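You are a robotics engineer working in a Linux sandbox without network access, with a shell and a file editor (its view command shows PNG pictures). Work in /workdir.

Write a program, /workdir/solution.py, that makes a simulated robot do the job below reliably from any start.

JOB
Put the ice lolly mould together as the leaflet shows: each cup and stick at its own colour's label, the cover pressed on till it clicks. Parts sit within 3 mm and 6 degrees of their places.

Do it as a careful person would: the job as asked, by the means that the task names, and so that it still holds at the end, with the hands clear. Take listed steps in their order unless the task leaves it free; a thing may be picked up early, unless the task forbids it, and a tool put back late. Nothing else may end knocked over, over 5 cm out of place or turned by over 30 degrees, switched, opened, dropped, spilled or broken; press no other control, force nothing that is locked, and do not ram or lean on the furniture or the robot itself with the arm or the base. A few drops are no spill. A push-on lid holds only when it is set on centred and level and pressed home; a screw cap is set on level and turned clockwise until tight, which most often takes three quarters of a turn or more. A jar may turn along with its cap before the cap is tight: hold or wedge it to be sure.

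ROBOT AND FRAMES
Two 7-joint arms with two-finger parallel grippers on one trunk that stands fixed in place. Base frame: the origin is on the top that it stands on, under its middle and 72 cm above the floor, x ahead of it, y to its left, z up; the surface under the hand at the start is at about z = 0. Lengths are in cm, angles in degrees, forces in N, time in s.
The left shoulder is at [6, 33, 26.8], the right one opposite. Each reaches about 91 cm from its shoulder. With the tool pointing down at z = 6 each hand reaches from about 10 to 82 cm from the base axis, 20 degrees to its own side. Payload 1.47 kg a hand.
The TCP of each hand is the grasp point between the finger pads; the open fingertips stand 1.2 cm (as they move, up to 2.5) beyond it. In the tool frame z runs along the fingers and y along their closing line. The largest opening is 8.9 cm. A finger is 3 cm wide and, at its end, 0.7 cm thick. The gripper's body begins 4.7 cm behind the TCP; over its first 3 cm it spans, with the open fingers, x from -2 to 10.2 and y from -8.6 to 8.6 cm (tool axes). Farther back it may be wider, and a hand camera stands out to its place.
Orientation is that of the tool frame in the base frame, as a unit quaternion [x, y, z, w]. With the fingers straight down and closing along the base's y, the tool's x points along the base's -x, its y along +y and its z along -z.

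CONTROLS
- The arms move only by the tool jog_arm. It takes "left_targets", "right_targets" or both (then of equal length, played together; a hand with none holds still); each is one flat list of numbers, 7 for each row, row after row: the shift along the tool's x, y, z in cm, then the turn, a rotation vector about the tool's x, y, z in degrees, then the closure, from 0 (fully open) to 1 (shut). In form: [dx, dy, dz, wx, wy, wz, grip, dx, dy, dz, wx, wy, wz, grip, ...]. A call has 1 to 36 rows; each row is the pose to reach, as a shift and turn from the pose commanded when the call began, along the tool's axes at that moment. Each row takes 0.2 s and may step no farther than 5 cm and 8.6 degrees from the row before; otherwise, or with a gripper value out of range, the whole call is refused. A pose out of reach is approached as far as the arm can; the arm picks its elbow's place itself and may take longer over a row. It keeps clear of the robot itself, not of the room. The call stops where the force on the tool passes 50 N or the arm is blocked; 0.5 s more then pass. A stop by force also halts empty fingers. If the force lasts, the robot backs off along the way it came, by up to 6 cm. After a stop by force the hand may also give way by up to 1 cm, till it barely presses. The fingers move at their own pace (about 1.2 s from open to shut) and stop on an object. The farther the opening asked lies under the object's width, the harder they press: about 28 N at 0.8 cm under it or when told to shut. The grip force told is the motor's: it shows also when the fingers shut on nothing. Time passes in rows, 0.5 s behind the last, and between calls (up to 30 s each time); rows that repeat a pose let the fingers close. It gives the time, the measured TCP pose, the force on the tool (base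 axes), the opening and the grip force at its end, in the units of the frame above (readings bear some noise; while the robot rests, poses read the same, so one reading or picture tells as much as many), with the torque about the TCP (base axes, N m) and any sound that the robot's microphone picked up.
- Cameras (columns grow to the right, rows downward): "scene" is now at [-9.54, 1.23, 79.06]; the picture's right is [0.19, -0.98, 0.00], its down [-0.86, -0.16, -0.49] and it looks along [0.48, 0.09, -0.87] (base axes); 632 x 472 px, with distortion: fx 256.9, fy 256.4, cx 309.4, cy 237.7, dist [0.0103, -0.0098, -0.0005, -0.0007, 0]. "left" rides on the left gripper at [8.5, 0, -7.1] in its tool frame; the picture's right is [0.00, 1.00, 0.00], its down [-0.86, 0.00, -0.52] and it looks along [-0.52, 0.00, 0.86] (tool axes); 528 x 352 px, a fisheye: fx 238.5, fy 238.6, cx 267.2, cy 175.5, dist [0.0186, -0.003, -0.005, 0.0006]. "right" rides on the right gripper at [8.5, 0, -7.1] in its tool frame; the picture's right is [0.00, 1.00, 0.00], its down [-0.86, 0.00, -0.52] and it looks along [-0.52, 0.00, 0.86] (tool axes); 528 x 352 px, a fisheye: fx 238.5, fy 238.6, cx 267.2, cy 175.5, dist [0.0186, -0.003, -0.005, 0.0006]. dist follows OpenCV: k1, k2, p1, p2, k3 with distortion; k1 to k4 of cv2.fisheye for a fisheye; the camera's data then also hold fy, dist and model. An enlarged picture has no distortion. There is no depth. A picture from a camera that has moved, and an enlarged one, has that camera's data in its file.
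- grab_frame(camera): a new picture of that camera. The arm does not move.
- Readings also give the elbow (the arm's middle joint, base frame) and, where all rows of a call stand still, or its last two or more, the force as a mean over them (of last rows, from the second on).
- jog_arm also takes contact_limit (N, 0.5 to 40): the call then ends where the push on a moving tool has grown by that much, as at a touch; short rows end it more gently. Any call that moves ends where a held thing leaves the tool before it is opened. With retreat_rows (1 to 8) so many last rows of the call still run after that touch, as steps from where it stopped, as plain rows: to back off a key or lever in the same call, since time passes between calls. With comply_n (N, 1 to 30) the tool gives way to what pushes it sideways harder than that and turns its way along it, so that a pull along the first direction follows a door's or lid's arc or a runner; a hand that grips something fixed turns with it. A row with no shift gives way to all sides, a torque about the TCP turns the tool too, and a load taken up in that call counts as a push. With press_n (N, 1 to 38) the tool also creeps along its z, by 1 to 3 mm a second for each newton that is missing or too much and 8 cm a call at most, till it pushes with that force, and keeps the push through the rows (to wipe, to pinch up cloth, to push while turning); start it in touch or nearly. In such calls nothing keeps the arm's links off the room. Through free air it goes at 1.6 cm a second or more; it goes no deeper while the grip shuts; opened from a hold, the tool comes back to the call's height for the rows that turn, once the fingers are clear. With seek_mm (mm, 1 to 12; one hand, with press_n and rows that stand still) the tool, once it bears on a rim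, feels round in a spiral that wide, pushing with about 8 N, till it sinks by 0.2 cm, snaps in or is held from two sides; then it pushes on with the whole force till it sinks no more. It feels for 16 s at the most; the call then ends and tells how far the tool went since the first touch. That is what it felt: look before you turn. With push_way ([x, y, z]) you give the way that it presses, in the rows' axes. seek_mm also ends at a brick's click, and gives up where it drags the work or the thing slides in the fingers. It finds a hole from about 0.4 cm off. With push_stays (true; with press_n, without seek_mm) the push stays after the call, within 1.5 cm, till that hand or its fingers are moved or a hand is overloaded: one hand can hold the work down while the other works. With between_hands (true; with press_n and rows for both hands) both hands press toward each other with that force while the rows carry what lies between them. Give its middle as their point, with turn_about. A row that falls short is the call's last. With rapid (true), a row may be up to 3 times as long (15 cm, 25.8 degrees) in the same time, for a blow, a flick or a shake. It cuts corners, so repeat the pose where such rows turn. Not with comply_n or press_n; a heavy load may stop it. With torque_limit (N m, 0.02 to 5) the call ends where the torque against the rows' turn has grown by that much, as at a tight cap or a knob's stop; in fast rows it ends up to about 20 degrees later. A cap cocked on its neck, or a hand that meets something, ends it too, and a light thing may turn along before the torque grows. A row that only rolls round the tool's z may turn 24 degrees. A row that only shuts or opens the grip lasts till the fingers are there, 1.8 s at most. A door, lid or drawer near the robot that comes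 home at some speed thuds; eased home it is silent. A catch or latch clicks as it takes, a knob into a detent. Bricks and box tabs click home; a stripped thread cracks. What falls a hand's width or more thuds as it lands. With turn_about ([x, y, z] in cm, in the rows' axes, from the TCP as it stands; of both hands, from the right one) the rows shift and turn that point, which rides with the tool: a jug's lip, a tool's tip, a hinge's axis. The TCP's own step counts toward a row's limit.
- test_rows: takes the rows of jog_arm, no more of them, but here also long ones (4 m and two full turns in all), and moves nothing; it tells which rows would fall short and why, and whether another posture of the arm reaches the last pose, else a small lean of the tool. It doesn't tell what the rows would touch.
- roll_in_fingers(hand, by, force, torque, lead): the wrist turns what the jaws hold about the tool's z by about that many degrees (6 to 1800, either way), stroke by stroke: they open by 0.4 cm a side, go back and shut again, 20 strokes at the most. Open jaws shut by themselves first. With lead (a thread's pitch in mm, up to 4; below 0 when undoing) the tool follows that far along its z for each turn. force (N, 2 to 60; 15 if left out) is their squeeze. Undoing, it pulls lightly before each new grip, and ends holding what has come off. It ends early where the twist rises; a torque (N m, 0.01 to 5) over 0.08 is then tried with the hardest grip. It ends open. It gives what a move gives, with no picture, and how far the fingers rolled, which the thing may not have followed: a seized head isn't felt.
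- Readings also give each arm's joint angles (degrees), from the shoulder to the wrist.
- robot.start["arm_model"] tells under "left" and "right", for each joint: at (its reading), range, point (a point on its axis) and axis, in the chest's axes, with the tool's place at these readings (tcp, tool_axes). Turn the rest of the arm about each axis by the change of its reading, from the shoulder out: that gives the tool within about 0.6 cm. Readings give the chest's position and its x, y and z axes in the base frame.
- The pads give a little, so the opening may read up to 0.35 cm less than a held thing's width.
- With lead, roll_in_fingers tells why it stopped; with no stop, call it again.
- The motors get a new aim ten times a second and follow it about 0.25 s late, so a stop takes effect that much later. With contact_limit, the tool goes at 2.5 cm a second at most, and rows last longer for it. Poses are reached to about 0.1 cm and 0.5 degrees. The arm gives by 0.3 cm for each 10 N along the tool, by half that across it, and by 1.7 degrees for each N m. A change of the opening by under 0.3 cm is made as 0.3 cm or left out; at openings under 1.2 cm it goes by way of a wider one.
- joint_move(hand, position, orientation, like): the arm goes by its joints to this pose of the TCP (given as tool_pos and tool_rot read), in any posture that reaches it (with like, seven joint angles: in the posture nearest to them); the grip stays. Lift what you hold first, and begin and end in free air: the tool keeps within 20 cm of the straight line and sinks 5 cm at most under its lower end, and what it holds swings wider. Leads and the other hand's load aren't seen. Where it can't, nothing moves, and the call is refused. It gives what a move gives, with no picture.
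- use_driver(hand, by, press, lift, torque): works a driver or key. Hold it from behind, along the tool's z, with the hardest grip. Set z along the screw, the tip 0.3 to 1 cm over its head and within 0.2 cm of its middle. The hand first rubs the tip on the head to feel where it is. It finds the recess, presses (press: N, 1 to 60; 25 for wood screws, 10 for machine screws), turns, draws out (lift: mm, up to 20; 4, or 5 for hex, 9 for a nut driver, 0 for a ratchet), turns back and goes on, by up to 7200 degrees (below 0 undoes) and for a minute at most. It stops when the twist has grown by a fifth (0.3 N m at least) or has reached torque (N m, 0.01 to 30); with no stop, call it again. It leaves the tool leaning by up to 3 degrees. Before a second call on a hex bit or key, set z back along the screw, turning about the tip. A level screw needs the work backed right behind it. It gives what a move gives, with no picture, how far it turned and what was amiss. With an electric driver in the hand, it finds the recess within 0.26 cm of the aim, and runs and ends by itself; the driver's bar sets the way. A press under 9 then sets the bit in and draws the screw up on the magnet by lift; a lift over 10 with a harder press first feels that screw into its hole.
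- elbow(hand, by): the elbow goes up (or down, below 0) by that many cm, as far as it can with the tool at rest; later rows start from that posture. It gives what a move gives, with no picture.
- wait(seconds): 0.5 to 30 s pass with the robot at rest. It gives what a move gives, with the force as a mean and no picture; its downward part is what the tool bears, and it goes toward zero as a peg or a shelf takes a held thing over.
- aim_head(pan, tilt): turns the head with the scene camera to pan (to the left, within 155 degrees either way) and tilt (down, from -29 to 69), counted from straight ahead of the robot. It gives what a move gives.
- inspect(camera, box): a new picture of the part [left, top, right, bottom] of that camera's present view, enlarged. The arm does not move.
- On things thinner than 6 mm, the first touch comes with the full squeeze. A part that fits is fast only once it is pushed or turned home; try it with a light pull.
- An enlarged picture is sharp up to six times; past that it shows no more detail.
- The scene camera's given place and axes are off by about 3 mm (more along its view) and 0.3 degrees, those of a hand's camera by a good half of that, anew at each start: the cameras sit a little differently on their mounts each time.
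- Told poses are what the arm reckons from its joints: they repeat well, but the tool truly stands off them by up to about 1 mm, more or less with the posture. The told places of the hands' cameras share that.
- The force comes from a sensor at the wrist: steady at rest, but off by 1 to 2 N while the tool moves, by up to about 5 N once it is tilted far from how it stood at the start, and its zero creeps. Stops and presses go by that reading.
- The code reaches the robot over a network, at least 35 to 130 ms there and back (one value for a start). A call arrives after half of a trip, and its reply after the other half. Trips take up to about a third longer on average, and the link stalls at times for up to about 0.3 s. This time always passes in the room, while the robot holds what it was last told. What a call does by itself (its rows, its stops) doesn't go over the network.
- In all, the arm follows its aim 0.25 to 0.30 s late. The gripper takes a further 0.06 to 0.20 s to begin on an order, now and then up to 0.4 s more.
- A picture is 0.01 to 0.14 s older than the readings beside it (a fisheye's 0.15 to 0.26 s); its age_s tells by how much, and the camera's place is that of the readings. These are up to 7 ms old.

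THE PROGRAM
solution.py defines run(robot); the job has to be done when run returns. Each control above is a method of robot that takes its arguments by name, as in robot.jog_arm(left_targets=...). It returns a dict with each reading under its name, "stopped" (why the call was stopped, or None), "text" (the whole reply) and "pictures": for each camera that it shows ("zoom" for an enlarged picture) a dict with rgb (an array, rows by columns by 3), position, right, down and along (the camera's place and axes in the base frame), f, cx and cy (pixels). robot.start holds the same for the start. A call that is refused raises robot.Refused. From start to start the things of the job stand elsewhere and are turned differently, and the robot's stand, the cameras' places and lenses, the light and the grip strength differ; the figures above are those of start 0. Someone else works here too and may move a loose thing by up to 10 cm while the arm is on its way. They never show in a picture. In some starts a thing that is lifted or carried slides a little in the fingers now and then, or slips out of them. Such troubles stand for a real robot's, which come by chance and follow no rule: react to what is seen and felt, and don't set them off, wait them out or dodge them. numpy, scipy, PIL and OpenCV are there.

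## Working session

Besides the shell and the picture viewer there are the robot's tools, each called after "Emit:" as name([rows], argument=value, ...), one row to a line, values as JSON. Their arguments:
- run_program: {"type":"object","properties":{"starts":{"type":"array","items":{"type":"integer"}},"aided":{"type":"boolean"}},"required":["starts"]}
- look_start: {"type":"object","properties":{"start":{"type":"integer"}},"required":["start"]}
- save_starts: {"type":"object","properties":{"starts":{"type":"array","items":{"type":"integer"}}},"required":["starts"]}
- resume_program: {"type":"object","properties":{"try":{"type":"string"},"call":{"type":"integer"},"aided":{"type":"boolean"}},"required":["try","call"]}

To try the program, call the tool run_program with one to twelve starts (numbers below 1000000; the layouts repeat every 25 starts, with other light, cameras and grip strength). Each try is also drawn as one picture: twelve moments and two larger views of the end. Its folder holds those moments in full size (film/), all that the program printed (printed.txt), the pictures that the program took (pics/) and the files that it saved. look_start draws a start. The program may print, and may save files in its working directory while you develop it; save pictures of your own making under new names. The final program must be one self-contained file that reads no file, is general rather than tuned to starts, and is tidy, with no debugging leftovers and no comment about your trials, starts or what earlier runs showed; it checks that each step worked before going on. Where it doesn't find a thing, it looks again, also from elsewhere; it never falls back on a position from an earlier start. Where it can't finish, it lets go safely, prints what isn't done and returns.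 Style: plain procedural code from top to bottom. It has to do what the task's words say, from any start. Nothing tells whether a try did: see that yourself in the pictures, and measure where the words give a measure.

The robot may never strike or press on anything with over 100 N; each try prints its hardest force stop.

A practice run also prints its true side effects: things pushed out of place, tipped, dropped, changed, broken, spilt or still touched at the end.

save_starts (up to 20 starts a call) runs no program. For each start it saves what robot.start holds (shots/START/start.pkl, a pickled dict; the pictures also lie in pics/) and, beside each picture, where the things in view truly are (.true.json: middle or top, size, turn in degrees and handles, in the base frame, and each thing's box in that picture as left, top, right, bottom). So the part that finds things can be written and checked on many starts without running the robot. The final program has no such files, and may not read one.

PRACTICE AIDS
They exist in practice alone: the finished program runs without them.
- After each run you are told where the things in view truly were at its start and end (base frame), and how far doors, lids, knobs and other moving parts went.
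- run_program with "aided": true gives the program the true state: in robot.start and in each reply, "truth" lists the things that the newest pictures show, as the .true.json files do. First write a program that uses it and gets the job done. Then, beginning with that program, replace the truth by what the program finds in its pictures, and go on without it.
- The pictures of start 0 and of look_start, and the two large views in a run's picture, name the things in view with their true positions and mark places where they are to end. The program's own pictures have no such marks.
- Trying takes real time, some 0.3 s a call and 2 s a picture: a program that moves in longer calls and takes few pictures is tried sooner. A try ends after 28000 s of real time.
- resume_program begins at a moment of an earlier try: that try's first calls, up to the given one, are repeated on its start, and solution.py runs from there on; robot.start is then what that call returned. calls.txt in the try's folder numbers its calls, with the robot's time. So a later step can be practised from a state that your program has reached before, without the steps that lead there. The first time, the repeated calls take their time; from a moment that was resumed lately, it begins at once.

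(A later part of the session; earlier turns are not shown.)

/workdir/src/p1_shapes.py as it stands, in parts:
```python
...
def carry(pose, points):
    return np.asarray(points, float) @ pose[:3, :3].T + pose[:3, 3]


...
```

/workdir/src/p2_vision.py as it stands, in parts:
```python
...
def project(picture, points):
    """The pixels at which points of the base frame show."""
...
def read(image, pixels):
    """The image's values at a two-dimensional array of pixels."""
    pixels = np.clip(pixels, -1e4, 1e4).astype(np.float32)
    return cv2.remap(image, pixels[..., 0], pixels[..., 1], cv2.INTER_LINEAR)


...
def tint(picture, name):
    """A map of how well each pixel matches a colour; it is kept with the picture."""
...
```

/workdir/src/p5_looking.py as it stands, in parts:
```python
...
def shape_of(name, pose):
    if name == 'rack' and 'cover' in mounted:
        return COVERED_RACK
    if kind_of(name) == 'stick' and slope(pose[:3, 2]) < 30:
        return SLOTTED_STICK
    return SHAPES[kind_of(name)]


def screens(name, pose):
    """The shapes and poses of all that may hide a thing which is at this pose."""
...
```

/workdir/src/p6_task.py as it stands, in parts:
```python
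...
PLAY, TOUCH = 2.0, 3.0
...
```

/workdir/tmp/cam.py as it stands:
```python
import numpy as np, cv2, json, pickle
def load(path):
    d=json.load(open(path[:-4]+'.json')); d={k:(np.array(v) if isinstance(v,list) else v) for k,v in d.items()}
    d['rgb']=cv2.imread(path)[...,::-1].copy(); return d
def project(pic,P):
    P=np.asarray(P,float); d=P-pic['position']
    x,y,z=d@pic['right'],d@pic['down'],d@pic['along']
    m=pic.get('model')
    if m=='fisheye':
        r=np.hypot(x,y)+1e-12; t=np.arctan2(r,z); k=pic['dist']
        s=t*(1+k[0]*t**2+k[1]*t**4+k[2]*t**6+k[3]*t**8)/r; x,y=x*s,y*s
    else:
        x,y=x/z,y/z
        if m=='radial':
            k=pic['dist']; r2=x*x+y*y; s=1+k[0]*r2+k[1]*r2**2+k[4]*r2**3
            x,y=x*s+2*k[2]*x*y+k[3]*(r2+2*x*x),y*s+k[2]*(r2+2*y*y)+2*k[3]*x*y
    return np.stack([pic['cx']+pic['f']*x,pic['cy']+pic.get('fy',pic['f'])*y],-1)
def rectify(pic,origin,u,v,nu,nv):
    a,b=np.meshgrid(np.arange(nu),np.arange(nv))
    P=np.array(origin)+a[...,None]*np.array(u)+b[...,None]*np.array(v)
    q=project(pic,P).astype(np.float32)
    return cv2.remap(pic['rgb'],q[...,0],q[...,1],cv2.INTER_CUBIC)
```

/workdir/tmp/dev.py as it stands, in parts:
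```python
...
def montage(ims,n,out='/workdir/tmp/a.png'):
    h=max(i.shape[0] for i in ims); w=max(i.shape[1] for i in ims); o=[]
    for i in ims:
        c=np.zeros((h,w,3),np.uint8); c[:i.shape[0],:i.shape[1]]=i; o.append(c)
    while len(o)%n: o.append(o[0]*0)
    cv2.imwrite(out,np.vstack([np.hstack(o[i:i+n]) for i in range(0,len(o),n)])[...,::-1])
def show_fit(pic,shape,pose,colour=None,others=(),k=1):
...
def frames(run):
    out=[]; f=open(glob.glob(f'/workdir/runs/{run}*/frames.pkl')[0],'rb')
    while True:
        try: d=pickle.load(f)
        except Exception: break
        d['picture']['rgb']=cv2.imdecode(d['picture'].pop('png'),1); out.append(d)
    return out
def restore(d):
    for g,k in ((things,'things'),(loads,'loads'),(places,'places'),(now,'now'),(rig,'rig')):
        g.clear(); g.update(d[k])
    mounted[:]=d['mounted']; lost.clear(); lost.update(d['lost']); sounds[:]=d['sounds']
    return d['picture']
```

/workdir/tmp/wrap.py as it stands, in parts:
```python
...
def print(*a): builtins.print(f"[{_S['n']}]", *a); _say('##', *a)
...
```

```bash
cd /workdir; cat > tmp/lg.sh <<'EOF'
#!/bin/sh
# lg.sh run pattern lines [skip]
grep -m1 -B${4:-0} -A$3 -- "$2" /workdir/runs/$1*/log.txt | cut -c1-250 | sed 's/ truetilt 0//; s/stopped in row \([0-9]*\) ([a-z ]*): the force on the tool changed.*/TOUCH row \1/; s/ *$//'
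EOF
chmod +x tmp/lg.sh; tmp/lg.sh 012_start3 "mount orange cup" 9; grep "locate orange cup" runs/012_start3/log.txt | head -4; echo; tmp/lg.sh 012_start2 "mount orange stick" 9;  grep "locate orange stick" runs/012_start2/log.txt | head -3; echo;  tmp/lg.sh 012_start6 "mount cover" 16; echo; grep "locate green stick" runs/012_start8/log.txt | head -8
```

```text
--- mount orange cup
--- pick_up orange cup
76 t128 joint_move left (47.09 36.26 19.49 yaw -19.3 tilt 179.6) w 7.44 F [-0.2, -0.3, 0.1] q [-2, -9, -2, 132, 0, 56, -24] dq 2
77 t129 joint_move left (35.54 56.15 22.17 yaw 44.0 tilt 179.7) w 7.44 F [0.0, -0.4, 0.2] q [-38, -18, 0, 136, 0, 62, 6] dq 1
78 t130 jog_arm left (35.67 56.09 22.19 yaw 43.8 tilt 179.9) w 7.44 F [0.3, -0.3, -0.1] q [-37, -18, 0, 136, 0, 62, 6]
79 picture #25 left wide f 238
      locate orange cup (37.18 57.13 -0.04 yaw -137.6 tilt 0.0) share 0.45 err 0.48 0.53 -0.04 ang 0.4 0.2s
## Trying again: the orange cup is not where it was.
--- mount orange cup
--- survey orange cup
      locate orange cup None share 0.00  0.3s
      locate orange cup (40.47 60.56 1.16 yaw -142.8 tilt 85.4) share 0.77 err 0.43 1.43 -2.70 ang 85.5 truetilt 0 0.6s
      locate orange cup (35.58 56.16 -0.01 yaw -136.2 tilt 0.0) share 1.00 err -1.12 -0.45 -0.01 ang 1.8 truetilt 0 0.3s
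      locate orange cup (37.18 57.13 -0.04 yaw -137.6 tilt 0.0) share 0.45 err 0.48 0.53 -0.04 ang 0.4 truetilt 0 0.2s

--- mount orange stick
--- pick_up orange stick
199 t316 joint_move left (51.66 30.33 41.61 yaw 28.5 tilt 179.8) w 3.0 F [0.5, -0.2, 0.4] q [18, -2, -14, 88, 0, 94, 32] dq 12
200 t318 joint_move left (35.71 43.78 61.18 yaw 52.1 tilt 179.8) w 3.0 F [0.6, -0.1, 0.1] q [5, 0, -25, 45, 0, 135, 32] dq 25
201 t320 joint_move right (48.43 -31.49 44.50 yaw -27.5 tilt 179.8) w 3.27 F [-0.2, -0.3, 0.2] q [1, -6, 1, 88, 0, 98, 29] dq 4
202 t322 joint_move right (45.38 -23.23 22.75 yaw -15.1 tilt 179.7) w 3.27 F [0.0, -0.4, 0.3] q [13, -12, 1, 130, 0, 62, 29] dq 2
203 t323 jog_arm right (45.47 -23.25 22.76 yaw -15.1 tilt 179.7) w 2.97 F [0.0, -0.3, 0.5] q [13, -12, 1, 129, 0, 62, 29]
204 picture #54 right wide f 238
      locate orange stick (44.67 -23.39 0.60 yaw 72.4 tilt 0.0) share 0.39 err -0.13 -0.19 0.00 ang 3.6 0.3s
## Trying again: the orange stick is not where it was.
      locate orange stick (45.42 -23.19 0.59 yaw 75.1 tilt 0.0) share 1.00 err 0.62 0.01 -0.01 ang 0.9 truetilt 0 0.1s
      locate orange stick (45.44 -23.20 0.58 yaw 75.2 tilt 0.0) share 1.00 err 0.64 0.01 -0.02 ang 0.8 truetilt 0 0.2s
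      locate orange stick (45.42 -23.19 0.59 yaw 75.1 tilt 0.0) share 0.00 err 0.62 0.01 -0.01 ang 0.9 truetilt 0 0.1s

--- mount cover
--- pick_up cover
145 t256 joint_move left (38.37 -1.04 41.17 yaw 53.8 tilt 178.0) w 7.43 F [0.1, 0.0, 0.1] q [45, 1, 2, 86, -2, 93, 101] dq 0
146 t258 joint_move left (30.18 12.66 61.08 yaw 61.3 tilt 180.0) w 7.43 F [0.0, -0.1, 0.1] q [40, 0, 0, 45, 0, 135, 101] dq 0
147 t260 joint_move right (34.27 -21.50 66.38 yaw -74.4 tilt 161.2) w 6.51 F [-0.7, 0.3, 0.4] q [14, -13, 4, 55, 4, 120, 95] dq 1
148 t262 joint_move right (23.69 1.76 52.78 yaw -22.4 tilt 171.7) w 6.51 F [0.4, 0.3, -0.2] q [49, -11, 8, 80, 7, 105, 82] dq 2
149 t263 joint_move right (51.44 -9.14 50.61 yaw -47.8 tilt 167.1) w 6.51 F [-0.2, 0.4, 0.1] q [32, 5, -6, 68, 2, 94, 75] dq 3 off [ 0.04 -0.13 -0.09] [ 0.1  0.3 -0.1]
150 t265 joint_move right (40.00 13.73 26.90 yaw -2.6 tilt 176.8) w 6.51 F [-0.2, 0.1, 0.1] q [56, 18, -2, 89, 1, 71, 56] dq 2 off [ 0.11 -0.12  0.06] [0.1 0.1 0.2]
151 t267 joint_move right (15.07 20.99 16.57 yaw 37.9 tilt 179.8) w 6.51 F [-0.3, -0.2, 0.2] q [78, 18, 3, 104, -1, 57, 44] dq 2
152 t269 jog_arm right (15.00 21.07 16.52 yaw 37.9 tilt 179.8) w 7.64 F [0.0, 0.1, 0.1] q [78, 18, 3, 104, -1, 57, 44]
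153 picture #40 right wide f 238
      locate cover (14.71 20.36 0.01 yaw -142.4 tilt 0.0) share 0.86 err -0.09 -0.24 0.01 ang 0.4 0.3s
154 t270 jog_arm right (14.68 20.38 12.97 yaw 37.4 tilt 179.8) w 7.64 F [0.0, 0.2, 0.2] q [78, 20, 3, 108, -2, 52, 44]
155 picture #41 right zoom f 388
      refit cover (14.76 20.31 0.09 yaw -142.4 tilt 0.0) share 0.92 moved 0.10 0.0 err -0.04 -0.29 0.09 ang 0.4
156 t271 jog_arm right (14.68 20.32 13.00 yaw 37.4 tilt 179.9) w 7.64 F [-0.1, 0.1, 0.0] q [78, 20, 3, 109, -2, 52, 44]
157 t276 jog_arm right (14.76 20.34 3.68 yaw 37.4 tilt 179.8) w 7.64 F [-0.2, 0.2, 0.1] q [77, 29, 4, 112, -3, 40, 45] guarded off [-0.    0.03  0.63] [-0.2 -0.1 -0.1]

      locate green stick (42.84 1.62 2.73 yaw 179.5 tilt 104.3) share 0.85 err -0.02 0.26 -0.01 ang 0.6 truetilt 104 0.2s
      locate green stick (42.84 1.61 2.73 yaw 179.3 tilt 104.3) share 0.84 err -0.02 0.26 -0.00 ang 0.8 truetilt 104 0.3s
      locate green stick (42.84 1.62 2.73 yaw 179.5 tilt 104.3) share 0.00 err -0.02 0.26 -0.01 ang 0.6 truetilt 104 0.1s
      locate green stick (42.82 1.62 2.73 yaw 179.3 tilt 104.3) share 0.85 err -0.03 0.26 -0.00 ang 0.7 truetilt 104 0.2s
      locate green stick (42.83 1.61 2.73 yaw 179.3 tilt 104.3) share 0.84 err -0.02 0.26 -0.00 ang 0.8 truetilt 104 0.1s
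      locate green stick (42.82 1.62 2.73 yaw 179.3 tilt 104.3) share 0.00 err -0.03 0.26 -0.00 ang 0.7 truetilt 104 0.1s
      locate green stick (42.83 1.62 2.73 yaw 179.4 tilt 104.3) share 0.89 err -0.03 0.26 -0.00 ang 0.7 truetilt 104 0.1s
      locate green stick (42.83 1.61 2.73 yaw 179.3 tilt 104.3) share 0.86 err -0.02 0.26 -0.00 ang 0.8 truetilt 104 0.2s
```

```bash
cd /workdir && tmp/lg.sh 012_start5 "hand_over" 32; echo; tmp/lg.sh 012_start7 "hand_over" 30
```

```text
--- hand_over left
41 t69 joint_move left (21.36 9.86 20.59 yaw 15.9 tilt 136.6) w 2.48 F [-0.6, 0.9, 0.0] q [28, -40, -4, 163, 44, 69, 29] dq 1
42 t71 joint_move left (25.42 2.67 31.33 yaw 143.8 tilt 95.8) w 2.48 F [-0.7, 1.8, 0.7] q [28, -37, -9, 164, 88, 75, 64] dq 1
43 t72 jog_arm right (23.78 -33.06 74.02 yaw 146.4 tilt 150.0) w 7.47 F [-0.3, -0.8, -0.5] q [8, -14, 0, 28, -5, 136, -148]
44 t74 joint_move right (30.17 -11.34 57.27 yaw 141.6 tilt 168.6) w 7.47 F [-0.5, -0.1, -0.1] q [3, -15, 20, 72, 19, 120, -109] dq 4
45 t75 joint_move right (27.82 1.07 44.15 yaw 170.9 tilt 168.4) w 7.47 F [0.2, 0.2, 0.6] q [14, -7, 33, 87, 14, 105, -121] dq 3
46 picture #12 right zoom f 595
      fit yellow (24.83 1.85 28.72 yaw -9.1 tilt 11.0) share 0.96 step [ 0.09  0.25 -0.1 ] [ 0.2 -0.6 -0. ] err 0.19 0.19 -0.04 ang 22.0 truetilt 11
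      fit yellow (24.84 1.84 28.72 yaw -9.1 tilt 10.8) share 0.97 step [ 0.02 -0.    0.  ] [-0.  -0.2 -0. ] err 0.20 0.19 -0.05 ang 21.8 truetilt 11
47 t76 jog_arm right (27.15 1.39 41.16 yaw 170.9 tilt 169.1) w 7.47 F [0.1, 0.1, 0.7] q [14, -10, 33, 95, 15, 99, -122]
48 t79 jog_arm right (26.46 1.52 37.24 yaw 170.9 tilt 169.1) w 7.47 F [-0.1, -0.2, 0.3] q [15, -13, 33, 104, 16, 93, -124] guarded
49 t80 jog_arm right (26.49 1.49 37.27 yaw 170.8 tilt 169.1) w 5.47 F [-0.1, -2.9, 1.5] q [15, -13, 33, 104, 16, 93, -124]
50 t82 jog_arm left (25.43 2.64 31.28 yaw 143.5 tilt 95.8) w 4.47 F [-0.7, 1.8, 1.2] q [28, -36, -9, 164, 88, 75, 64]
51 t83 jog_arm left (26.47 8.54 31.86 yaw 143.6 tilt 95.8) w 4.47 F [-0.6, 1.7, 1.1] q [21, -39, -19, 164, 74, 83, 66]
--- put_in right
52 t85 joint_move left (33.43 15.12 42.31 yaw 52.9 tilt 116.7) w 4.47 F [-0.5, 1.6, 0.9] q [9, -33, -13, 134, 55, 94, 62] dq 0
53 t86 joint_move left (36.58 24.07 51.90 yaw 51.9 tilt 141.5) w 4.47 F [-0.3, 1.3, 0.4] q [-3, -28, -7, 104, 36, 104, 58] dq 0
54 t88 joint_move left (35.00 33.90 62.19 yaw 61.6 tilt 159.3) w 4.47 F [0.0, 0.7, -0.1] q [-15, -23, -2, 74, 17, 115, 55] dq 1
55 t89 joint_move left (22.70 39.07 73.99 yaw 88.9 tilt 150.1) w 4.47 F [0.5, 0.3, 0.2] q [-22, -14, 0, 28, 1, 136, 65] dq 2
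56 t92 joint_move right (26.48 14.01 23.18 yaw 82.4 tilt 179.8) w 5.47 F [-0.3, -0.2, 0.3] q [52, 8, 15, 107, -2, 65, -14] dq 2
--- check_grip right
57 picture #13 right zoom f 733
      fit yellow (26.71 14.01 14.44 yaw -97.5 tilt 0.1) share 0.84 step [-0.    0.23 -0.06] [ 0.1 -0.2  0.1] err 0.20 -0.09 -0.06 ang 0.5
58 picture #14 right wide f 238
      locate rack (36.18 12.80 -0.02 yaw -97.5 tilt 0.0) share 0.94 err 0.18 -0.00 -0.02 ang 0.5 0.7s
59 t95 jog_arm right (35.05 5.99 23.25 yaw 82.4 tilt 179.8) w 5.47 F [-0.3, -0.4, 0.6] q [44, 3, 10, 113, 0, 64, -29]
60 t98 jog_arm right (35.04 5.97 17.69 yaw 82.4 tilt 179.8) w 5.47 F [-0.2, -0.4, 0.3] q [44, 6, 10, 118, -1, 55, -28] guarded
61 picture #15 right zoom f 506
      refit rack (36.24 12.87 0.06 yaw -97.5 tilt 0.0) share 0.97 moved 0.12 0.0 err 0.24 0.07 0.06 ang 0.5
62 t99 jog_arm right (35.16 5.98 17.72 yaw 82.4 tilt 179.8) w 5.47 F [-0.1, -0.3, 0.1] q [43, 6, 10, 118, -1, 56, -28]
63 t106 jog_arm right (35.16 6.06 9.49 yaw 82.4 tilt 179.8) w 5.47 F [0.2, 0.2, 0.9] q [43, 14, 10, 123, -4, 43, -27] guarded TOUCH row 29
64 t108 jog_arm right (35.16 6.06 9.49 yaw 82.4 tilt 179.8) w 7.45 F [0.0, 0.1, 0.4] q [43, 14, 10, 123, -4, 43, -27]
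65 t109 jog_arm right (35.11 6.05 16.30 yaw 82.4 tilt 179.8) w 7.45 F [-0.3, -0.4, 0.3] q [43, 7, 11, 119, -2, 53, -28]

--- hand_over left
176 t276 joint_move left (38.76 -5.81 38.75 yaw 72.4 tilt 160.4) w 1.29 F [-0.7, -0.1, -0.2] q [57, 32, -8, 44, -3, 122, 122] dq 1
177 t278 joint_move left (40.05 4.56 30.01 yaw 62.7 tilt 109.6) w 1.29 F [-1.3, -2.0, -1.4] q [65, 38, -7, 71, -39, 130, 127] dq 1
## Trying again: joint_move was refused: it found no way there; nothing moved.
--- mount purple stick
--- hand_over left
179 t280 joint_move right (22.41 -17.30 72.72 yaw -58.3 tilt 148.6) w 3.0 F [-0.6, 0.2, -0.7] q [38, -18, 14, 45, -15, 125, 97] dq 2
180 t281 joint_move right (10.65 -6.11 71.10 yaw -48.7 tilt 138.3) w 3.0 F [-0.6, -0.2, -1.2] q [58, -23, 30, 62, -25, 113, 117] dq 4
181 t283 joint_move right (30.22 -12.70 61.13 yaw -33.5 tilt 179.8) w 3.0 F [-0.5, 0.3, 0.0] q [39, 0, 1, 45, 0, 135, 73] dq 1
## Trying again: joint_move was refused: it found no way there; nothing moved.
--- mount purple stick
--- hand_over left
## Trying again: joint_move was refused: it found no way there; nothing moved.
--- mount purple stick
--- hand_over left
184 t286 joint_move left (37.89 2.35 27.16 yaw -108.6 tilt 75.2) w 1.29 F [-1.2, -3.3, -1.3] q [77, 48, -9, 84, -60, 134, 133] dq 0
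185 t287 jog_arm right (30.16 -12.68 61.13 yaw -33.5 tilt 179.9) w 3.0 F [-0.7, 0.3, 0.0] q [39, 0, 1, 45, 0, 135, 74]
186 t289 joint_move right (38.26 3.32 40.61 yaw -19.0 tilt 179.6) w 3.0 F [-0.1, 0.3, 0.2] q [42, 4, 6, 83, 0, 93, 68] dq 3
187 picture #50 right zoom f 599
      fit purple (38.18 3.77 25.04 yaw -109.3 tilt 0.7) share 0.94 step [-0.25 -0.16  0.12] [ 0.5  0.2 -0.3] err -0.15 0.32 0.14 ang 0.5 truetilt 1
      fit purple (38.17 3.77 25.03 yaw -109.3 tilt 0.7) share 0.94 step [-0.   -0.01 -0.01] [-0.   0.  -0.1] err -0.16 0.32 0.13 ang 0.5 truetilt 1
188 t290 jog_arm right (38.07 3.67 37.69 yaw -19.5 tilt 179.4) w 3.0 F [-0.7, -0.2, -0.1] q [42, 2, 7, 90, 0, 87, 69]
189 t292 jog_arm right (38.07 3.67 33.73 yaw -19.5 tilt 179.3) w 3.0 F [0.0, 0.2, -0.2] q [42, 1, 7, 98, 0, 80, 68] guarded
190 t294 jog_arm right (38.06 3.63 33.70 yaw -19.5 tilt 179.4) w 0.99 F [-2.2, -2.6, -0.2] q [42, 1, 7, 98, 0, 80, 69]
191 t296 jog_arm left (37.83 2.33 27.09 yaw -109.6 tilt 75.1) w 3.27 F [-1.4, -3.4, -0.8] q [77, 48, -9, 84, -59, 134, 134]
192 t297 jog_arm left (35.97 -3.18 25.53 yaw -110.0 tilt 75.2) w 3.27 F [-0.9, -3.3, -1.3] q [80, 59, -10, 67, -60, 139, 128]
--- put_in right
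## Trying again: the left arm finds no free way.
--- mount purple stick
--- put_in right
## Trying again: the left arm finds no free way.
```

```bash
cd /workdir && tmp/lg.sh 012_start5 "has slipped" 12 9 | grep -v "locate.*None"; grep "locate yellow cup" runs/012_start5/log.txt | sed -n 5,9p; echo; tmp/lg.sh 012_start6 "has slipped" 0 7;  grep "locate yellow cup" runs/012_start6/log.txt; grep -B7 "has slipped" runs/012_start6/log.txt | tail -8 | cut -c1-200; echo; tmp/lg.sh 012_start7 "has slipped" 0 7; grep "locate cover" runs/012_start7/log.txt; echo; tmp/lg.sh 012_start5 "orange cup has been moved" 12 6
```

```text
16 picture #6 left zoom f 943
      refit yellow cup (31.01 46.97 -0.04 yaw 115.1 tilt 0.1) share 0.67 moved 0.09 0.1 err -0.19 -0.14 -0.04 ang 0.1
17 t26 jog_arm left (31.03 47.01 13.03 yaw -64.7 tilt 179.6) w 7.47 F [-0.1, 0.1, 0.0] q [-13, -30, -17, 161, -11, 48, -86]
18 t29 jog_arm left (31.05 46.96 8.64 yaw -64.7 tilt 179.7) w 7.47 F [-0.1, 0.1, 0.0] q [-13, -22, -18, 164, -12, 38, -85] guarded
19 t30 jog_arm left (31.04 46.95 8.64 yaw -64.7 tilt 179.7) w 5.47 F [0.0, -0.1, 0.2] q [-13, -22, -18, 164, -12, 38, -85]
20 t32 jog_arm left (31.00 46.89 23.17 yaw -64.7 tilt 179.7) w 5.47 F [0.1, -0.1, -0.4] q [-12, -39, -14, 149, -10, 69, -85]
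--- put_in left
21 t34 joint_move left (34.08 29.60 23.35 yaw -81.2 tilt 179.9) w 5.47 F [0.0, 0.2, -0.3] q [15, -39, -7, 149, -5, 69, -70] dq 0
22 t36 joint_move left (26.46 13.94 23.15 yaw -97.3 tilt 179.8) w 4.47 F [0.2, 0.0, 0.0] q [42, -39, 1, 150, 0, 69, -55] dq 1 stopped (left hand): the held thing left the tool; the commanded pose  ['heard: thud']
## Trying again: the yellow cup has slipped out of the fingers.
--- mount yellow cup
--- survey yellow cup
23 t38 joint_move left (36.85 20.42 45.88 yaw -77.2 tilt 170.0) w 4.47 F [0.0, 0.5, 0.1] q [22, -31, 0, 110, 0, 91, -55] dq 0
24 t40 joint_move left (34.68 32.43 64.24 yaw -57.4 tilt 159.8) w 4.47 F [0.2, 0.3, -0.2] q [1, -23, 0, 70, 0, 113, -54] dq 1
25 t42 joint_move left (22.71 39.09 74.02 yaw -38.8 tilt 150.1) w 4.47 F [0.3, 0.0, -0.1] q [-17, -14, 0, 28, -2, 136, -54] dq 3
26 picture #7 scene zoom f 686
      locate rack (35.44 12.84 -0.02 yaw -97.4 tilt 0.0) share 0.90 err -0.56 0.04 -0.02 ang 0.4 0.5s
      locate purple cup (46.48 28.52 -0.01 yaw 110.1 tilt 0.0) share 0.00 err -0.62 0.02 -0.01 ang 1.1 0.0s
      locate green cup (47.30 37.17 -0.01 yaw 111.4 tilt 0.0) share 0.00 err -0.60 -0.03 -0.01 ang 1.4 0.1s
      locate orange cup (37.28 -20.05 2.11 yaw 144.0 tilt 84.1) share 0.00 err 17.24 -56.77 -1.66 ang 116.7 0.1s
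      locate cover (18.22 16.54 -0.00 yaw -83.4 tilt 0.0) share 0.86 err -0.48 0.14 -0.00 ang 0.4 0.2s
      locate yellow cup None share 0.00  0.1s
      locate yellow cup (29.61 19.61 2.10 yaw -124.0 tilt 84.1) share 0.60 err -0.98 -0.08 -0.01 ang 113.0 truetilt 84 0.2s
      locate yellow cup (29.62 19.60 2.09 yaw -124.0 tilt 84.1) share 0.68 err -0.96 -0.10 -0.02 ang 113.0 truetilt 84 0.2s
      locate yellow cup (29.84 19.53 2.06 yaw -124.0 tilt 84.1) share 0.86 err -0.75 -0.17 -0.05 ang 113.1 truetilt 84 0.2s

16 t26 jog_arm left (47.09 19.87 13.05 yaw -139.4 tilt 179.7) w 7.47 F [-0.2, -0.3, 0.0] q [12, 1, 6, 133, 0, 46, -121]
17 t28 jog_arm left (47.11 19.89 8.57 yaw -139.3 tilt 179.6) w 7.47 F [0.2, -0.3, -0.1] q [12, 6, 6, 136, -1, 38, -120] guarded
18 t30 jog_arm left (47.11 19.89 8.58 yaw -139.3 tilt 179.6) w 5.47 F [0.1, -0.3, 0.1] q [12, 6, 6, 136, -2, 38, -120]
19 t33 jog_arm left (47.11 19.92 23.19 yaw -139.3 tilt 179.6) w 5.47 F [0.0, -0.3, -0.5] q [12, -7, 6, 124, 0, 63, -122]
--- put_in left
20 t35 joint_move right (23.77 -33.02 73.98 yaw -132.7 tilt 150.1) w 8.88 F [-1.2, -0.3, 0.8] q [-1, -15, 0, 30, 0, 135, 136] dq 1
21 t36 joint_move left (37.83 7.43 23.34 yaw -138.7 tilt 178.9) w 4.49 F [0.1, -0.2, -0.1] q [36, -12, 4, 128, 0, 63, -99] dq 2 stopped (left hand): the held thing left the tool; the commanded pose
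## Trying again: the yellow cup has slipped out of the fingers.
      locate yellow cup None share 0.00  0.1s
      locate yellow cup (47.69 20.36 -0.01 yaw 40.8 tilt 0.0) share 0.87 err 0.49 0.66 -0.01 ang 0.2 truetilt 0 0.5s
      locate yellow cup (47.71 20.36 -0.02 yaw 40.7 tilt 0.0) share 0.91 err 0.50 0.67 -0.02 ang 0.3 truetilt 0 0.5s
      locate yellow cup (47.15 19.80 -0.05 yaw 40.6 tilt 0.0) share 0.78 err -0.05 0.10 -0.05 ang 0.4 truetilt 0 0.2s
      locate yellow cup None share 0.00  0.1s
      locate yellow cup (39.00 9.76 1.15 yaw -120.8 tilt 85.4) share 0.93 err 0.57 0.40 -0.17 ang 3.6 truetilt 82 0.2s
      locate yellow cup (39.01 9.77 1.14 yaw -120.7 tilt 85.4) share 0.93 err 0.59 0.41 -0.18 ang 3.6 truetilt 82 0.2s
      locate yellow cup (38.44 9.43 1.11 yaw -121.8 tilt 85.4) share 0.91 err -0.05 0.11 -0.21 ang 3.4 truetilt 82 0.2s
      locate yellow cup (19.12 9.59 1.14 yaw -87.5 tilt 85.4) share 0.64 err 0.28 0.61 -0.06 ang 0.6 truetilt 85 0.2s
      locate yellow cup (19.12 9.75 2.12 yaw -177.3 tilt 84.1) share 0.56 err 0.30 0.78 1.01 ang 90.0 truetilt 85 0.2s
      locate yellow cup (19.18 9.78 2.12 yaw -177.7 tilt 84.1) share 0.56 err 0.33 0.80 1.01 ang 90.0 truetilt 85 0.2s
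      locate yellow cup (18.69 8.97 1.10 yaw -87.9 tilt 85.4) share 0.95 err -0.17 -0.01 -0.10 ang 0.4 truetilt 85 0.2s
35 t62 jog_arm left (34.86 3.80 2.65 yaw -122.1 tilt 164.9) w 7.47 F [-0.1, 0.4, 0.1] q [36, 12, 5, 142, 31, 28, -109] guarded  
36 t64 jog_arm left (34.88 3.83 2.60 yaw -122.1 tilt 165.0) w 5.52 F [-0.5, 0.4, -0.2] q [36, 12, 5, 142, 31, 27, -109]   
37 t66 jog_arm left (34.83 3.84 17.30 yaw -122.1 tilt 165.0) w 5.52 F [-0.5, 0.2, -0.5] q [35, -8, 4, 137, 20, 52, -96]   
--- hand_over left
--- set_down left
38 t69 joint_move left (20.08 4.18 17.29 yaw -122.3 tilt 164.9) w 5.52 F [-0.5, 0.4, -0.3] q [51, -31, 5, 157, 22, 50, -80] dq 0  
39 t73 jog_arm left (20.12 4.20 7.30 yaw -122.5 tilt 164.9) w 4.49 F [-0.2, 0.7, 0.1] q [56, -14, 4, 163, 32, 28, -91] guarded stopped in row 21 (left hand): the held thing left the tool; the comma 
## Trying again: the yellow cup has slipped out of the fingers.

99 t154 jog_arm left (17.55 13.88 13.08 yaw -99.7 tilt 179.8) w 7.42 F [0.3, -1.0, 0.6] q [57, -47, 2, 171, 2, 56, -42]
100 picture #32 left zoom f 444
      refit cover (18.10 16.74 -0.02 yaw -99.5 tilt 0.0) share 0.92 moved 0.12 0.0 err 0.30 -0.16 -0.02 ang 0.5
101 t155 jog_arm left (17.60 13.76 13.12 yaw -99.7 tilt 179.8) w 7.42 F [-0.1, -0.4, -0.3] q [57, -47, 2, 171, 2, 56, -42]
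102 t159 jog_arm left (17.66 13.83 2.91 yaw -99.7 tilt 179.8) w 7.42 F [0.0, -0.3, 0.0] q [57, -21, 2, 178, 2, 23, -42] guarded
103 t161 jog_arm left (17.66 13.83 2.93 yaw -99.7 tilt 180.0) w 5.61 F [-0.2, -0.2, -0.1] q [57, -22, 2, 178, 2, 23, -42]
104 t162 jog_arm left (17.62 13.86 11.57 yaw -99.7 tilt 179.8) w 4.55 F [0.2, -0.5, 0.3] q [57, -45, 2, 173, 2, 52, -42]  stopped in row 5 (left hand): the held thing left the tool; the comman
## Trying again: the cover has slipped out of the fingers.
      locate cover (17.64 16.67 0.00 yaw -99.5 tilt 0.0) share 0.91 err -0.16 -0.23 0.00 ang 0.5 truetilt 0 0.4s
      locate cover (17.65 16.71 0.01 yaw -99.6 tilt 0.0) share 0.88 err -0.15 -0.19 0.01 ang 0.4 truetilt 0 1.0s
      locate cover (17.65 16.71 0.01 yaw -99.6 tilt 0.0) share 0.89 err -0.15 -0.19 0.01 ang 0.4 truetilt 0 0.3s
      locate cover (18.02 16.83 -0.01 yaw -99.5 tilt 0.0) share 0.92 err 0.22 -0.07 -0.01 ang 0.5 truetilt 0 0.4s
      locate cover (16.82 16.13 0.00 yaw -105.1 tilt 0.0) share 0.88 err -0.18 -0.17 0.00 ang 0.1 truetilt 0 0.3s
      locate cover (16.83 16.17 0.01 yaw -105.2 tilt 0.0) share 0.90 err -0.17 -0.13 0.01 ang 0.2 truetilt 0 0.6s
      locate cover (16.83 16.16 0.02 yaw -105.2 tilt 0.0) share 0.88 err -0.17 -0.14 0.02 ang 0.2 truetilt 0 0.4s
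      locate cover (16.70 16.42 -0.00 yaw -105.3 tilt 0.0) share 0.87 err -0.30 0.12 -0.00 ang 0.3 truetilt 0 0.4s

134 t226 joint_move left (25.03 36.97 63.84 yaw 94.8 tilt 160.1) w 7.45 F [0.1, 0.3, 0.1] q [25, -38, -12, 76, -9, 121, 104] dq 4
135 t228 joint_move left (25.73 45.98 43.44 yaw 84.2 tilt 172.6) w 7.45 F [0.1, 0.0, 0.3] q [26, -59, -24, 120, -23, 107, 87] dq 5
136 t230 joint_move left (23.46 40.18 19.70 yaw 52.3 tilt 179.9) w 7.45 F [0.1, 0.1, 0.1] q [28, -80, -36, 164, -36, 93, 71] dq 4
137 t231 jog_arm left (23.46 40.19 19.71 yaw 52.3 tilt 179.9) w 6.45 F [0.0, 0.2, 0.1] q [28, -80, -36, 163, -36, 93, 71]
138 picture #35 left wide f 238
      locate orange cup (22.49 39.88 -0.04 yaw -126.2 tilt 0.0) share 1.00 err -0.01 -0.22 -0.04 ang 0.2 0.3s
## Trying again: the orange cup has been moved.
--- mount orange cup
--- pick_up orange cup
139 t234 joint_move left (22.45 39.84 22.15 yaw 53.7 tilt 179.9) w 6.45 F [0.2, 0.0, 0.2] q [24, -79, -30, 161, -29, 95, 69] dq 4
140 t236 jog_arm left (22.45 39.87 22.18 yaw 53.7 tilt 179.9) w 7.45 F [0.0, 0.0, 0.1] q [24, -79, -30, 161, -29, 95, 69]
141 picture #36 left wide f 238
      locate orange cup (22.48 39.88 -0.04 yaw -126.5 tilt 0.0) share 1.00 err -0.02 -0.22 -0.04 ang 0.5 0.4s
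142 t238 jog_arm left (22.49 39.82 13.01 yaw 53.5 tilt 180.0) w 7.45 F [0.0, 0.2, 0.0] q [17, -80, -43, 175, -42, 83, 67]
143 picture #37 left zoom f 943
      refit orange cup (22.51 39.87 -0.05 yaw -126.7 tilt 0.1) share 0.85 moved 0.03 0.3 err 0.01 -0.23 -0.05 ang 0.7
144 t239 jog_arm left (22.49 39.81 13.02 yaw 53.2 tilt 180.0) w 7.45 F [0.1, 0.1, 0.2] q [17, -80, -43, 175, -42, 84, 67]
145 t241 jog_arm left (22.50 39.86 8.65 yaw 53.4 tilt 179.9) w 7.45 F [0.0, 0.1, 0.1] q [14, -75, -53, 180, -52, 75, 67] guarded
146 t243 jog_arm left (22.49 39.83 8.64 yaw 53.3 tilt 179.9) w 5.53 F [-0.1, -0.1, 0.2] q [14, -75, -53, 180, -52, 75, 67]
```

```bash
cd /workdir && tmp/lg.sh 012_start5 "mount purple stick" 50 | tail -38; cat > tmp/a6.py <<'EOF'
exec(open('/workdir/tmp/dev.py').read())
ims=[]
for run,k,name in (('012_start3',25,'orange cup'),('012_start2',54,'orange stick')):
    d=frames(run)[k-1]; p=restore(d)
    c=project(p,carry(d['truth'][name],[0,0,6])).astype(int); r=60
    im=show_fit(p,shape_of(name,d['truth'][name]),d['truth'][name],'orange',screens(name,d['truth'][name]),k=5)
    ims.append(im[(c[1]-r)*5:(c[1]+r)*5,(c[0]-r)*5:(c[0]+r)*5])
    t=cv2.resize((tint(p,'orange')*255).astype(np.uint8),None,fx=5,fy=5)[(c[1]-r)*5:(c[1]+r)*5,(c[0]-r)*5:(c[0]+r)*5]; ims.append(np.dstack([t]*3))
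    hsv=cv2.cvtColor(cv2.GaussianBlur(p['rgb'].astype(np.float32),(0,0),.8)+3,cv2.COLOR_RGB2HSV)
    print(hsv[c[1],c[0]-40:c[0]+40:4].round(2))
montage(ims,2)
EOF
python tmp/a6.py
```

```text
214 t353 jog_arm left (32.27 -31.22 3.27 yaw -29.5 tilt 179.9) w 1.27 F [0.0, 0.0, 0.1] q [66, 60, 2, 58, -2, 62, 39]
215 t356 jog_arm left (32.33 -31.20 17.93 yaw -29.5 tilt 179.9) w 1.27 F [0.0, 0.0, -0.2] q [67, 54, 3, 44, -2, 82, 39]
--- hand_over left
216 t360 joint_move left (32.80 -9.35 27.25 yaw -7.2 tilt 114.0) w 1.27 F [0.4, -1.4, 0.0] q [89, 50, -23, 56, -31, 123, 71] dq 2
## Trying again: joint_move was refused: it found no way there; nothing moved.
--- mount purple stick
--- hand_over left
218 t363 joint_move left (32.46 0.82 25.76 yaw 78.8 tilt 92.1) w 1.27 F [0.7, -1.8, 0.4] q [94, 53, -36, 74, -30, 130, 128] dq 0
219 t365 jog_arm right (23.74 -33.00 73.94 yaw 12.8 tilt 149.9) w 3.0 F [0.3, -0.8, -0.6] q [6, -15, 0, 31, -4, 135, -9]
220 t368 joint_move right (2.42 -13.94 71.67 yaw 31.0 tilt 154.0) w 3.0 F [-1.2, -0.5, -1.1] q [38, -22, 20, 38, 20, 135, 42] dq 1
221 t369 joint_move right (16.90 3.89 57.43 yaw 13.3 tilt 169.7) w 3.0 F [0.7, 0.0, 0.1] q [44, -2, 21, 59, 12, 119, 58] dq 4
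222 t371 joint_move right (27.95 6.73 48.61 yaw -13.7 tilt 176.2) w 3.0 F [0.0, 0.0, 0.2] q [41, 1, 19, 73, 2, 103, 74] dq 7
223 t372 joint_move right (33.10 5.71 38.41 yaw -7.0 tilt 163.8) w 3.0 F [1.3, 0.2, 0.8] q [54, 15, 6, 71, -8, 109, 66] dq 2
224 picture #56 right zoom f 595
      fit purple (32.71 1.12 23.26 yaw -97.0 tilt 16.7) share 1.00 step [ 0.14  0.21 -0.12] [ 0.3 -0.3  0.1] err 0.14 -0.39 -0.13 ang 32.7 truetilt 16
      fit purple (32.74 1.12 23.27 yaw -97.0 tilt 16.7) share 1.00 step [0.   0.03 0.01] [ 0.2 -0.   0. ] err 0.15 -0.39 -0.12 ang 32.7 truetilt 16
225 t373 jog_arm right (33.09 4.73 35.37 yaw -7.0 tilt 163.3) w 3.0 F [1.3, 0.0, 1.1] q [53, 11, 6, 81, -8, 103, 66]
226 t375 jog_arm right (32.98 3.61 31.56 yaw -7.2 tilt 163.3) w 3.0 F [1.2, 0.0, 1.0] q [52, 8, 6, 91, -8, 96, 66] guarded
227 t377 jog_arm right (32.97 3.64 31.56 yaw -7.0 tilt 163.4) w 1.0 F [1.4, 0.7, 0.7] q [52, 8, 6, 91, -8, 96, 66]
228 t379 jog_arm left (32.46 0.81 25.77 yaw 78.3 tilt 92.0) w 3.27 F [0.6, -1.9, 0.6] q [94, 53, -36, 74, -30, 130, 128]
229 t380 jog_arm left (31.69 -5.17 25.96 yaw 77.5 tilt 92.2) w 3.27 F [0.6, -1.7, 0.5] q [88, 69, -36, 44, -31, 142, 118]
--- put_in right
## Trying again: the left arm finds no free way.
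--- mount purple stick
--- put_in right
## Trying again: the left arm finds no free way.
--- mount purple stick
--- put_in right
## Trying again: the left arm finds no free way.
--- mount purple stick
--- put_in right
## Trying again: the left arm finds no free way.
--- mount purple stick
--- put_in right
## Trying again: the left arm finds no free way.
--- mount purple stick
--- put_in right
## Trying again: the left arm finds no free way.
[[ 12.89   0.43 114.71]
 [ 13.24   0.41 114.  ]
 [ 14.72   0.43 118.66]
 [ 19.07   0.57 140.94]
 [ 21.26   0.63 142.89]
 [ 19.15   0.86  64.94]
 [ 12.77   0.9   40.09]
 [ 13.14   0.84  40.89]
 [ 15.17   0.9   36.02]
 [ 13.58   0.91  39.09]
 [ 12.58   0.92  37.79]
 [ 14.22   0.91  37.39]
 [ 12.57   0.88  36.21]
 [ 11.67   0.9   36.79]
 [ 14.14   0.86  46.69]
 [ 18.08   0.92  60.2 ]
 [ 20.86   0.62 151.59]
 [ 20.36   0.58 165.78]
 [ 13.05   0.42 139.37]
 [ 13.53   0.42 141.49]]
[[ 25.82   0.4  142.98]
 [ 28.1    0.48 150.04]
 [ 28.4    0.48 150.88]
 [ 28.39   0.48 146.37]
 [ 26.7    0.47 147.68]
 [ 28.12   0.48 143.58]
 [ 27.11   0.47 138.14]
 [ 26.1    0.5  137.13]
 [ 23.6    0.46 220.57]
 [ 22.66   0.45 216.41]
 [ 24.03   0.81 141.65]
 [ 25.3    0.92 134.47]
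 [ 22.55   0.74 134.06]
 [ 21.48   0.57 140.75]
 [ 22.55   0.63 134.93]
 [ 26.36   0.47 123.33]
 [ 26.79   0.48 129.88]
 [ 27.45   0.49 137.49]
 [ 27.29   0.51 139.38]
 [ 27.91   0.52 143.51]]
```

View /workdir/tmp/a.png

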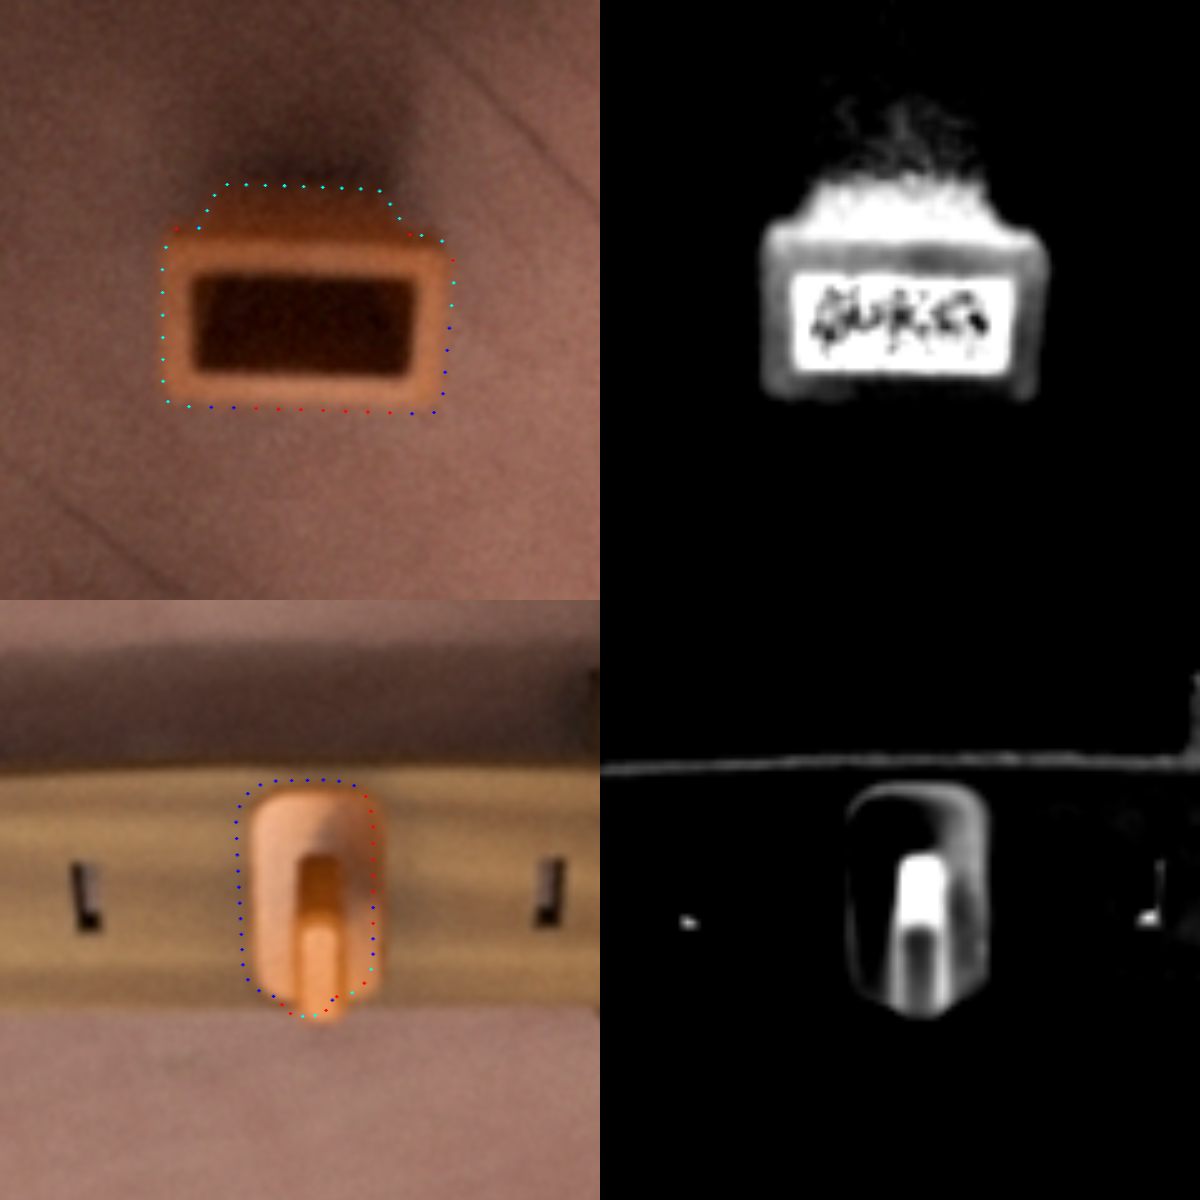

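```bash
cd /workdir && tmp/lg.sh 012_start6 "fingers met" 14 1 | cut -c1-200; cat > tmp/a7.py <<'EOF'
exec(open('/workdir/tmp/dev.py').read())
F=frames('012_start6')
ims=[cv2.resize(F[k-1]['picture']['rgb'],None,fx=1.5,fy=1.5) for k in (40,41)]
ims.append(cv2.imread('/workdir/shots/6/pics/000_scene.png')[...,::-1])
ims.append(cv2.imread(sorted(glob.glob('/workdir/runs/012_start6/film/*'))[9])[...,::-1])
montage(ims,2)
EOF
python tmp/a7.py; ls runs/012_start6/film
```

```text
157 t276 jog_arm right (14.76 20.34 3.68 yaw 37.4 tilt 179.8) w 7.64 F [-0.2, 0.2, 0.1] q [77, 29, 4, 112, -3, 40, 45] guarded off [-0.    0.03  0.63] [-0.2 -0.1 -0.1]
## Trying again: the fingers met something on their way to the cover.
158 t278 jog_arm right (14.74 20.28 16.88 yaw 37.4 tilt 179.9) w 7.64 F [-0.1, 0.1, -0.2] q [76, 17, 5, 106, -2, 58, 45]  off [-0.02 -0.06  0.65] [ 0.1  0.  -0. ]
--- mount cover
--- pick_up cover
159 t280 joint_move right (14.75 20.32 16.57 yaw 37.4 tilt 179.9) w 7.64 F [-0.2, 0.1, 0.1] q [76, 17, 5, 106, -2, 57, 45] dq 0
160 t281 jog_arm right (14.75 20.31 16.55 yaw 37.4 tilt 179.9) w 7.64 F [-0.2, 0.0, 0.2] q [76, 17, 5, 106, -2, 57, 45]
161 picture #42 right wide f 238
      locate cover (14.71 20.36 0.02 yaw -142.5 tilt 0.0) share 0.86 err -0.09 -0.24 0.02 ang 0.5 0.3s
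162 t283 jog_arm right (14.75 20.39 12.92 yaw 37.4 tilt 179.8) w 7.64 F [-0.1, 0.1, 0.1] q [76, 20, 5, 108, -2, 52, 45]
163 picture #43 right zoom f 386
      refit cover (14.76 20.41 0.09 yaw -142.4 tilt 0.0) share 0.94 moved 0.10 0.1 err -0.04 -0.19 0.09 ang 0.4
164 t284 jog_arm right (14.74 20.37 12.97 yaw 37.4 tilt 179.9) w 7.64 F [0.0, 0.2, 0.1] q [76, 20, 5, 108, -2, 52, 45]
165 t288 jog_arm right (14.69 20.41 3.83 yaw 37.4 tilt 179.8) w 7.64 F [-0.2, 0.1, 0.2] q [76, 29, 5, 112, -4, 40, 46] guarded off [-0.07  0.    0.78] [-0.2 -0.1 -0.2]
## Trying again: the fingers met something on their way to the cover.
166 t290 jog_arm right (14.69 20.37 16.91 yaw 37.4 tilt 179.9) w 7.64 F [-0.1, 0.2, 0.1] q [75, 17, 7, 106, -2, 58, 45]  off [ 0.   -0.04  0.76] [ 0.1  0.  -0. ]
00_0s.png
01_25s.png
02_42s.png
03_69s.png
04_95s.png
05_120s.png
06_142s.png
07_178s.png
08_222s.png
09_280s.png
10_331s.png
11_401s.png
```

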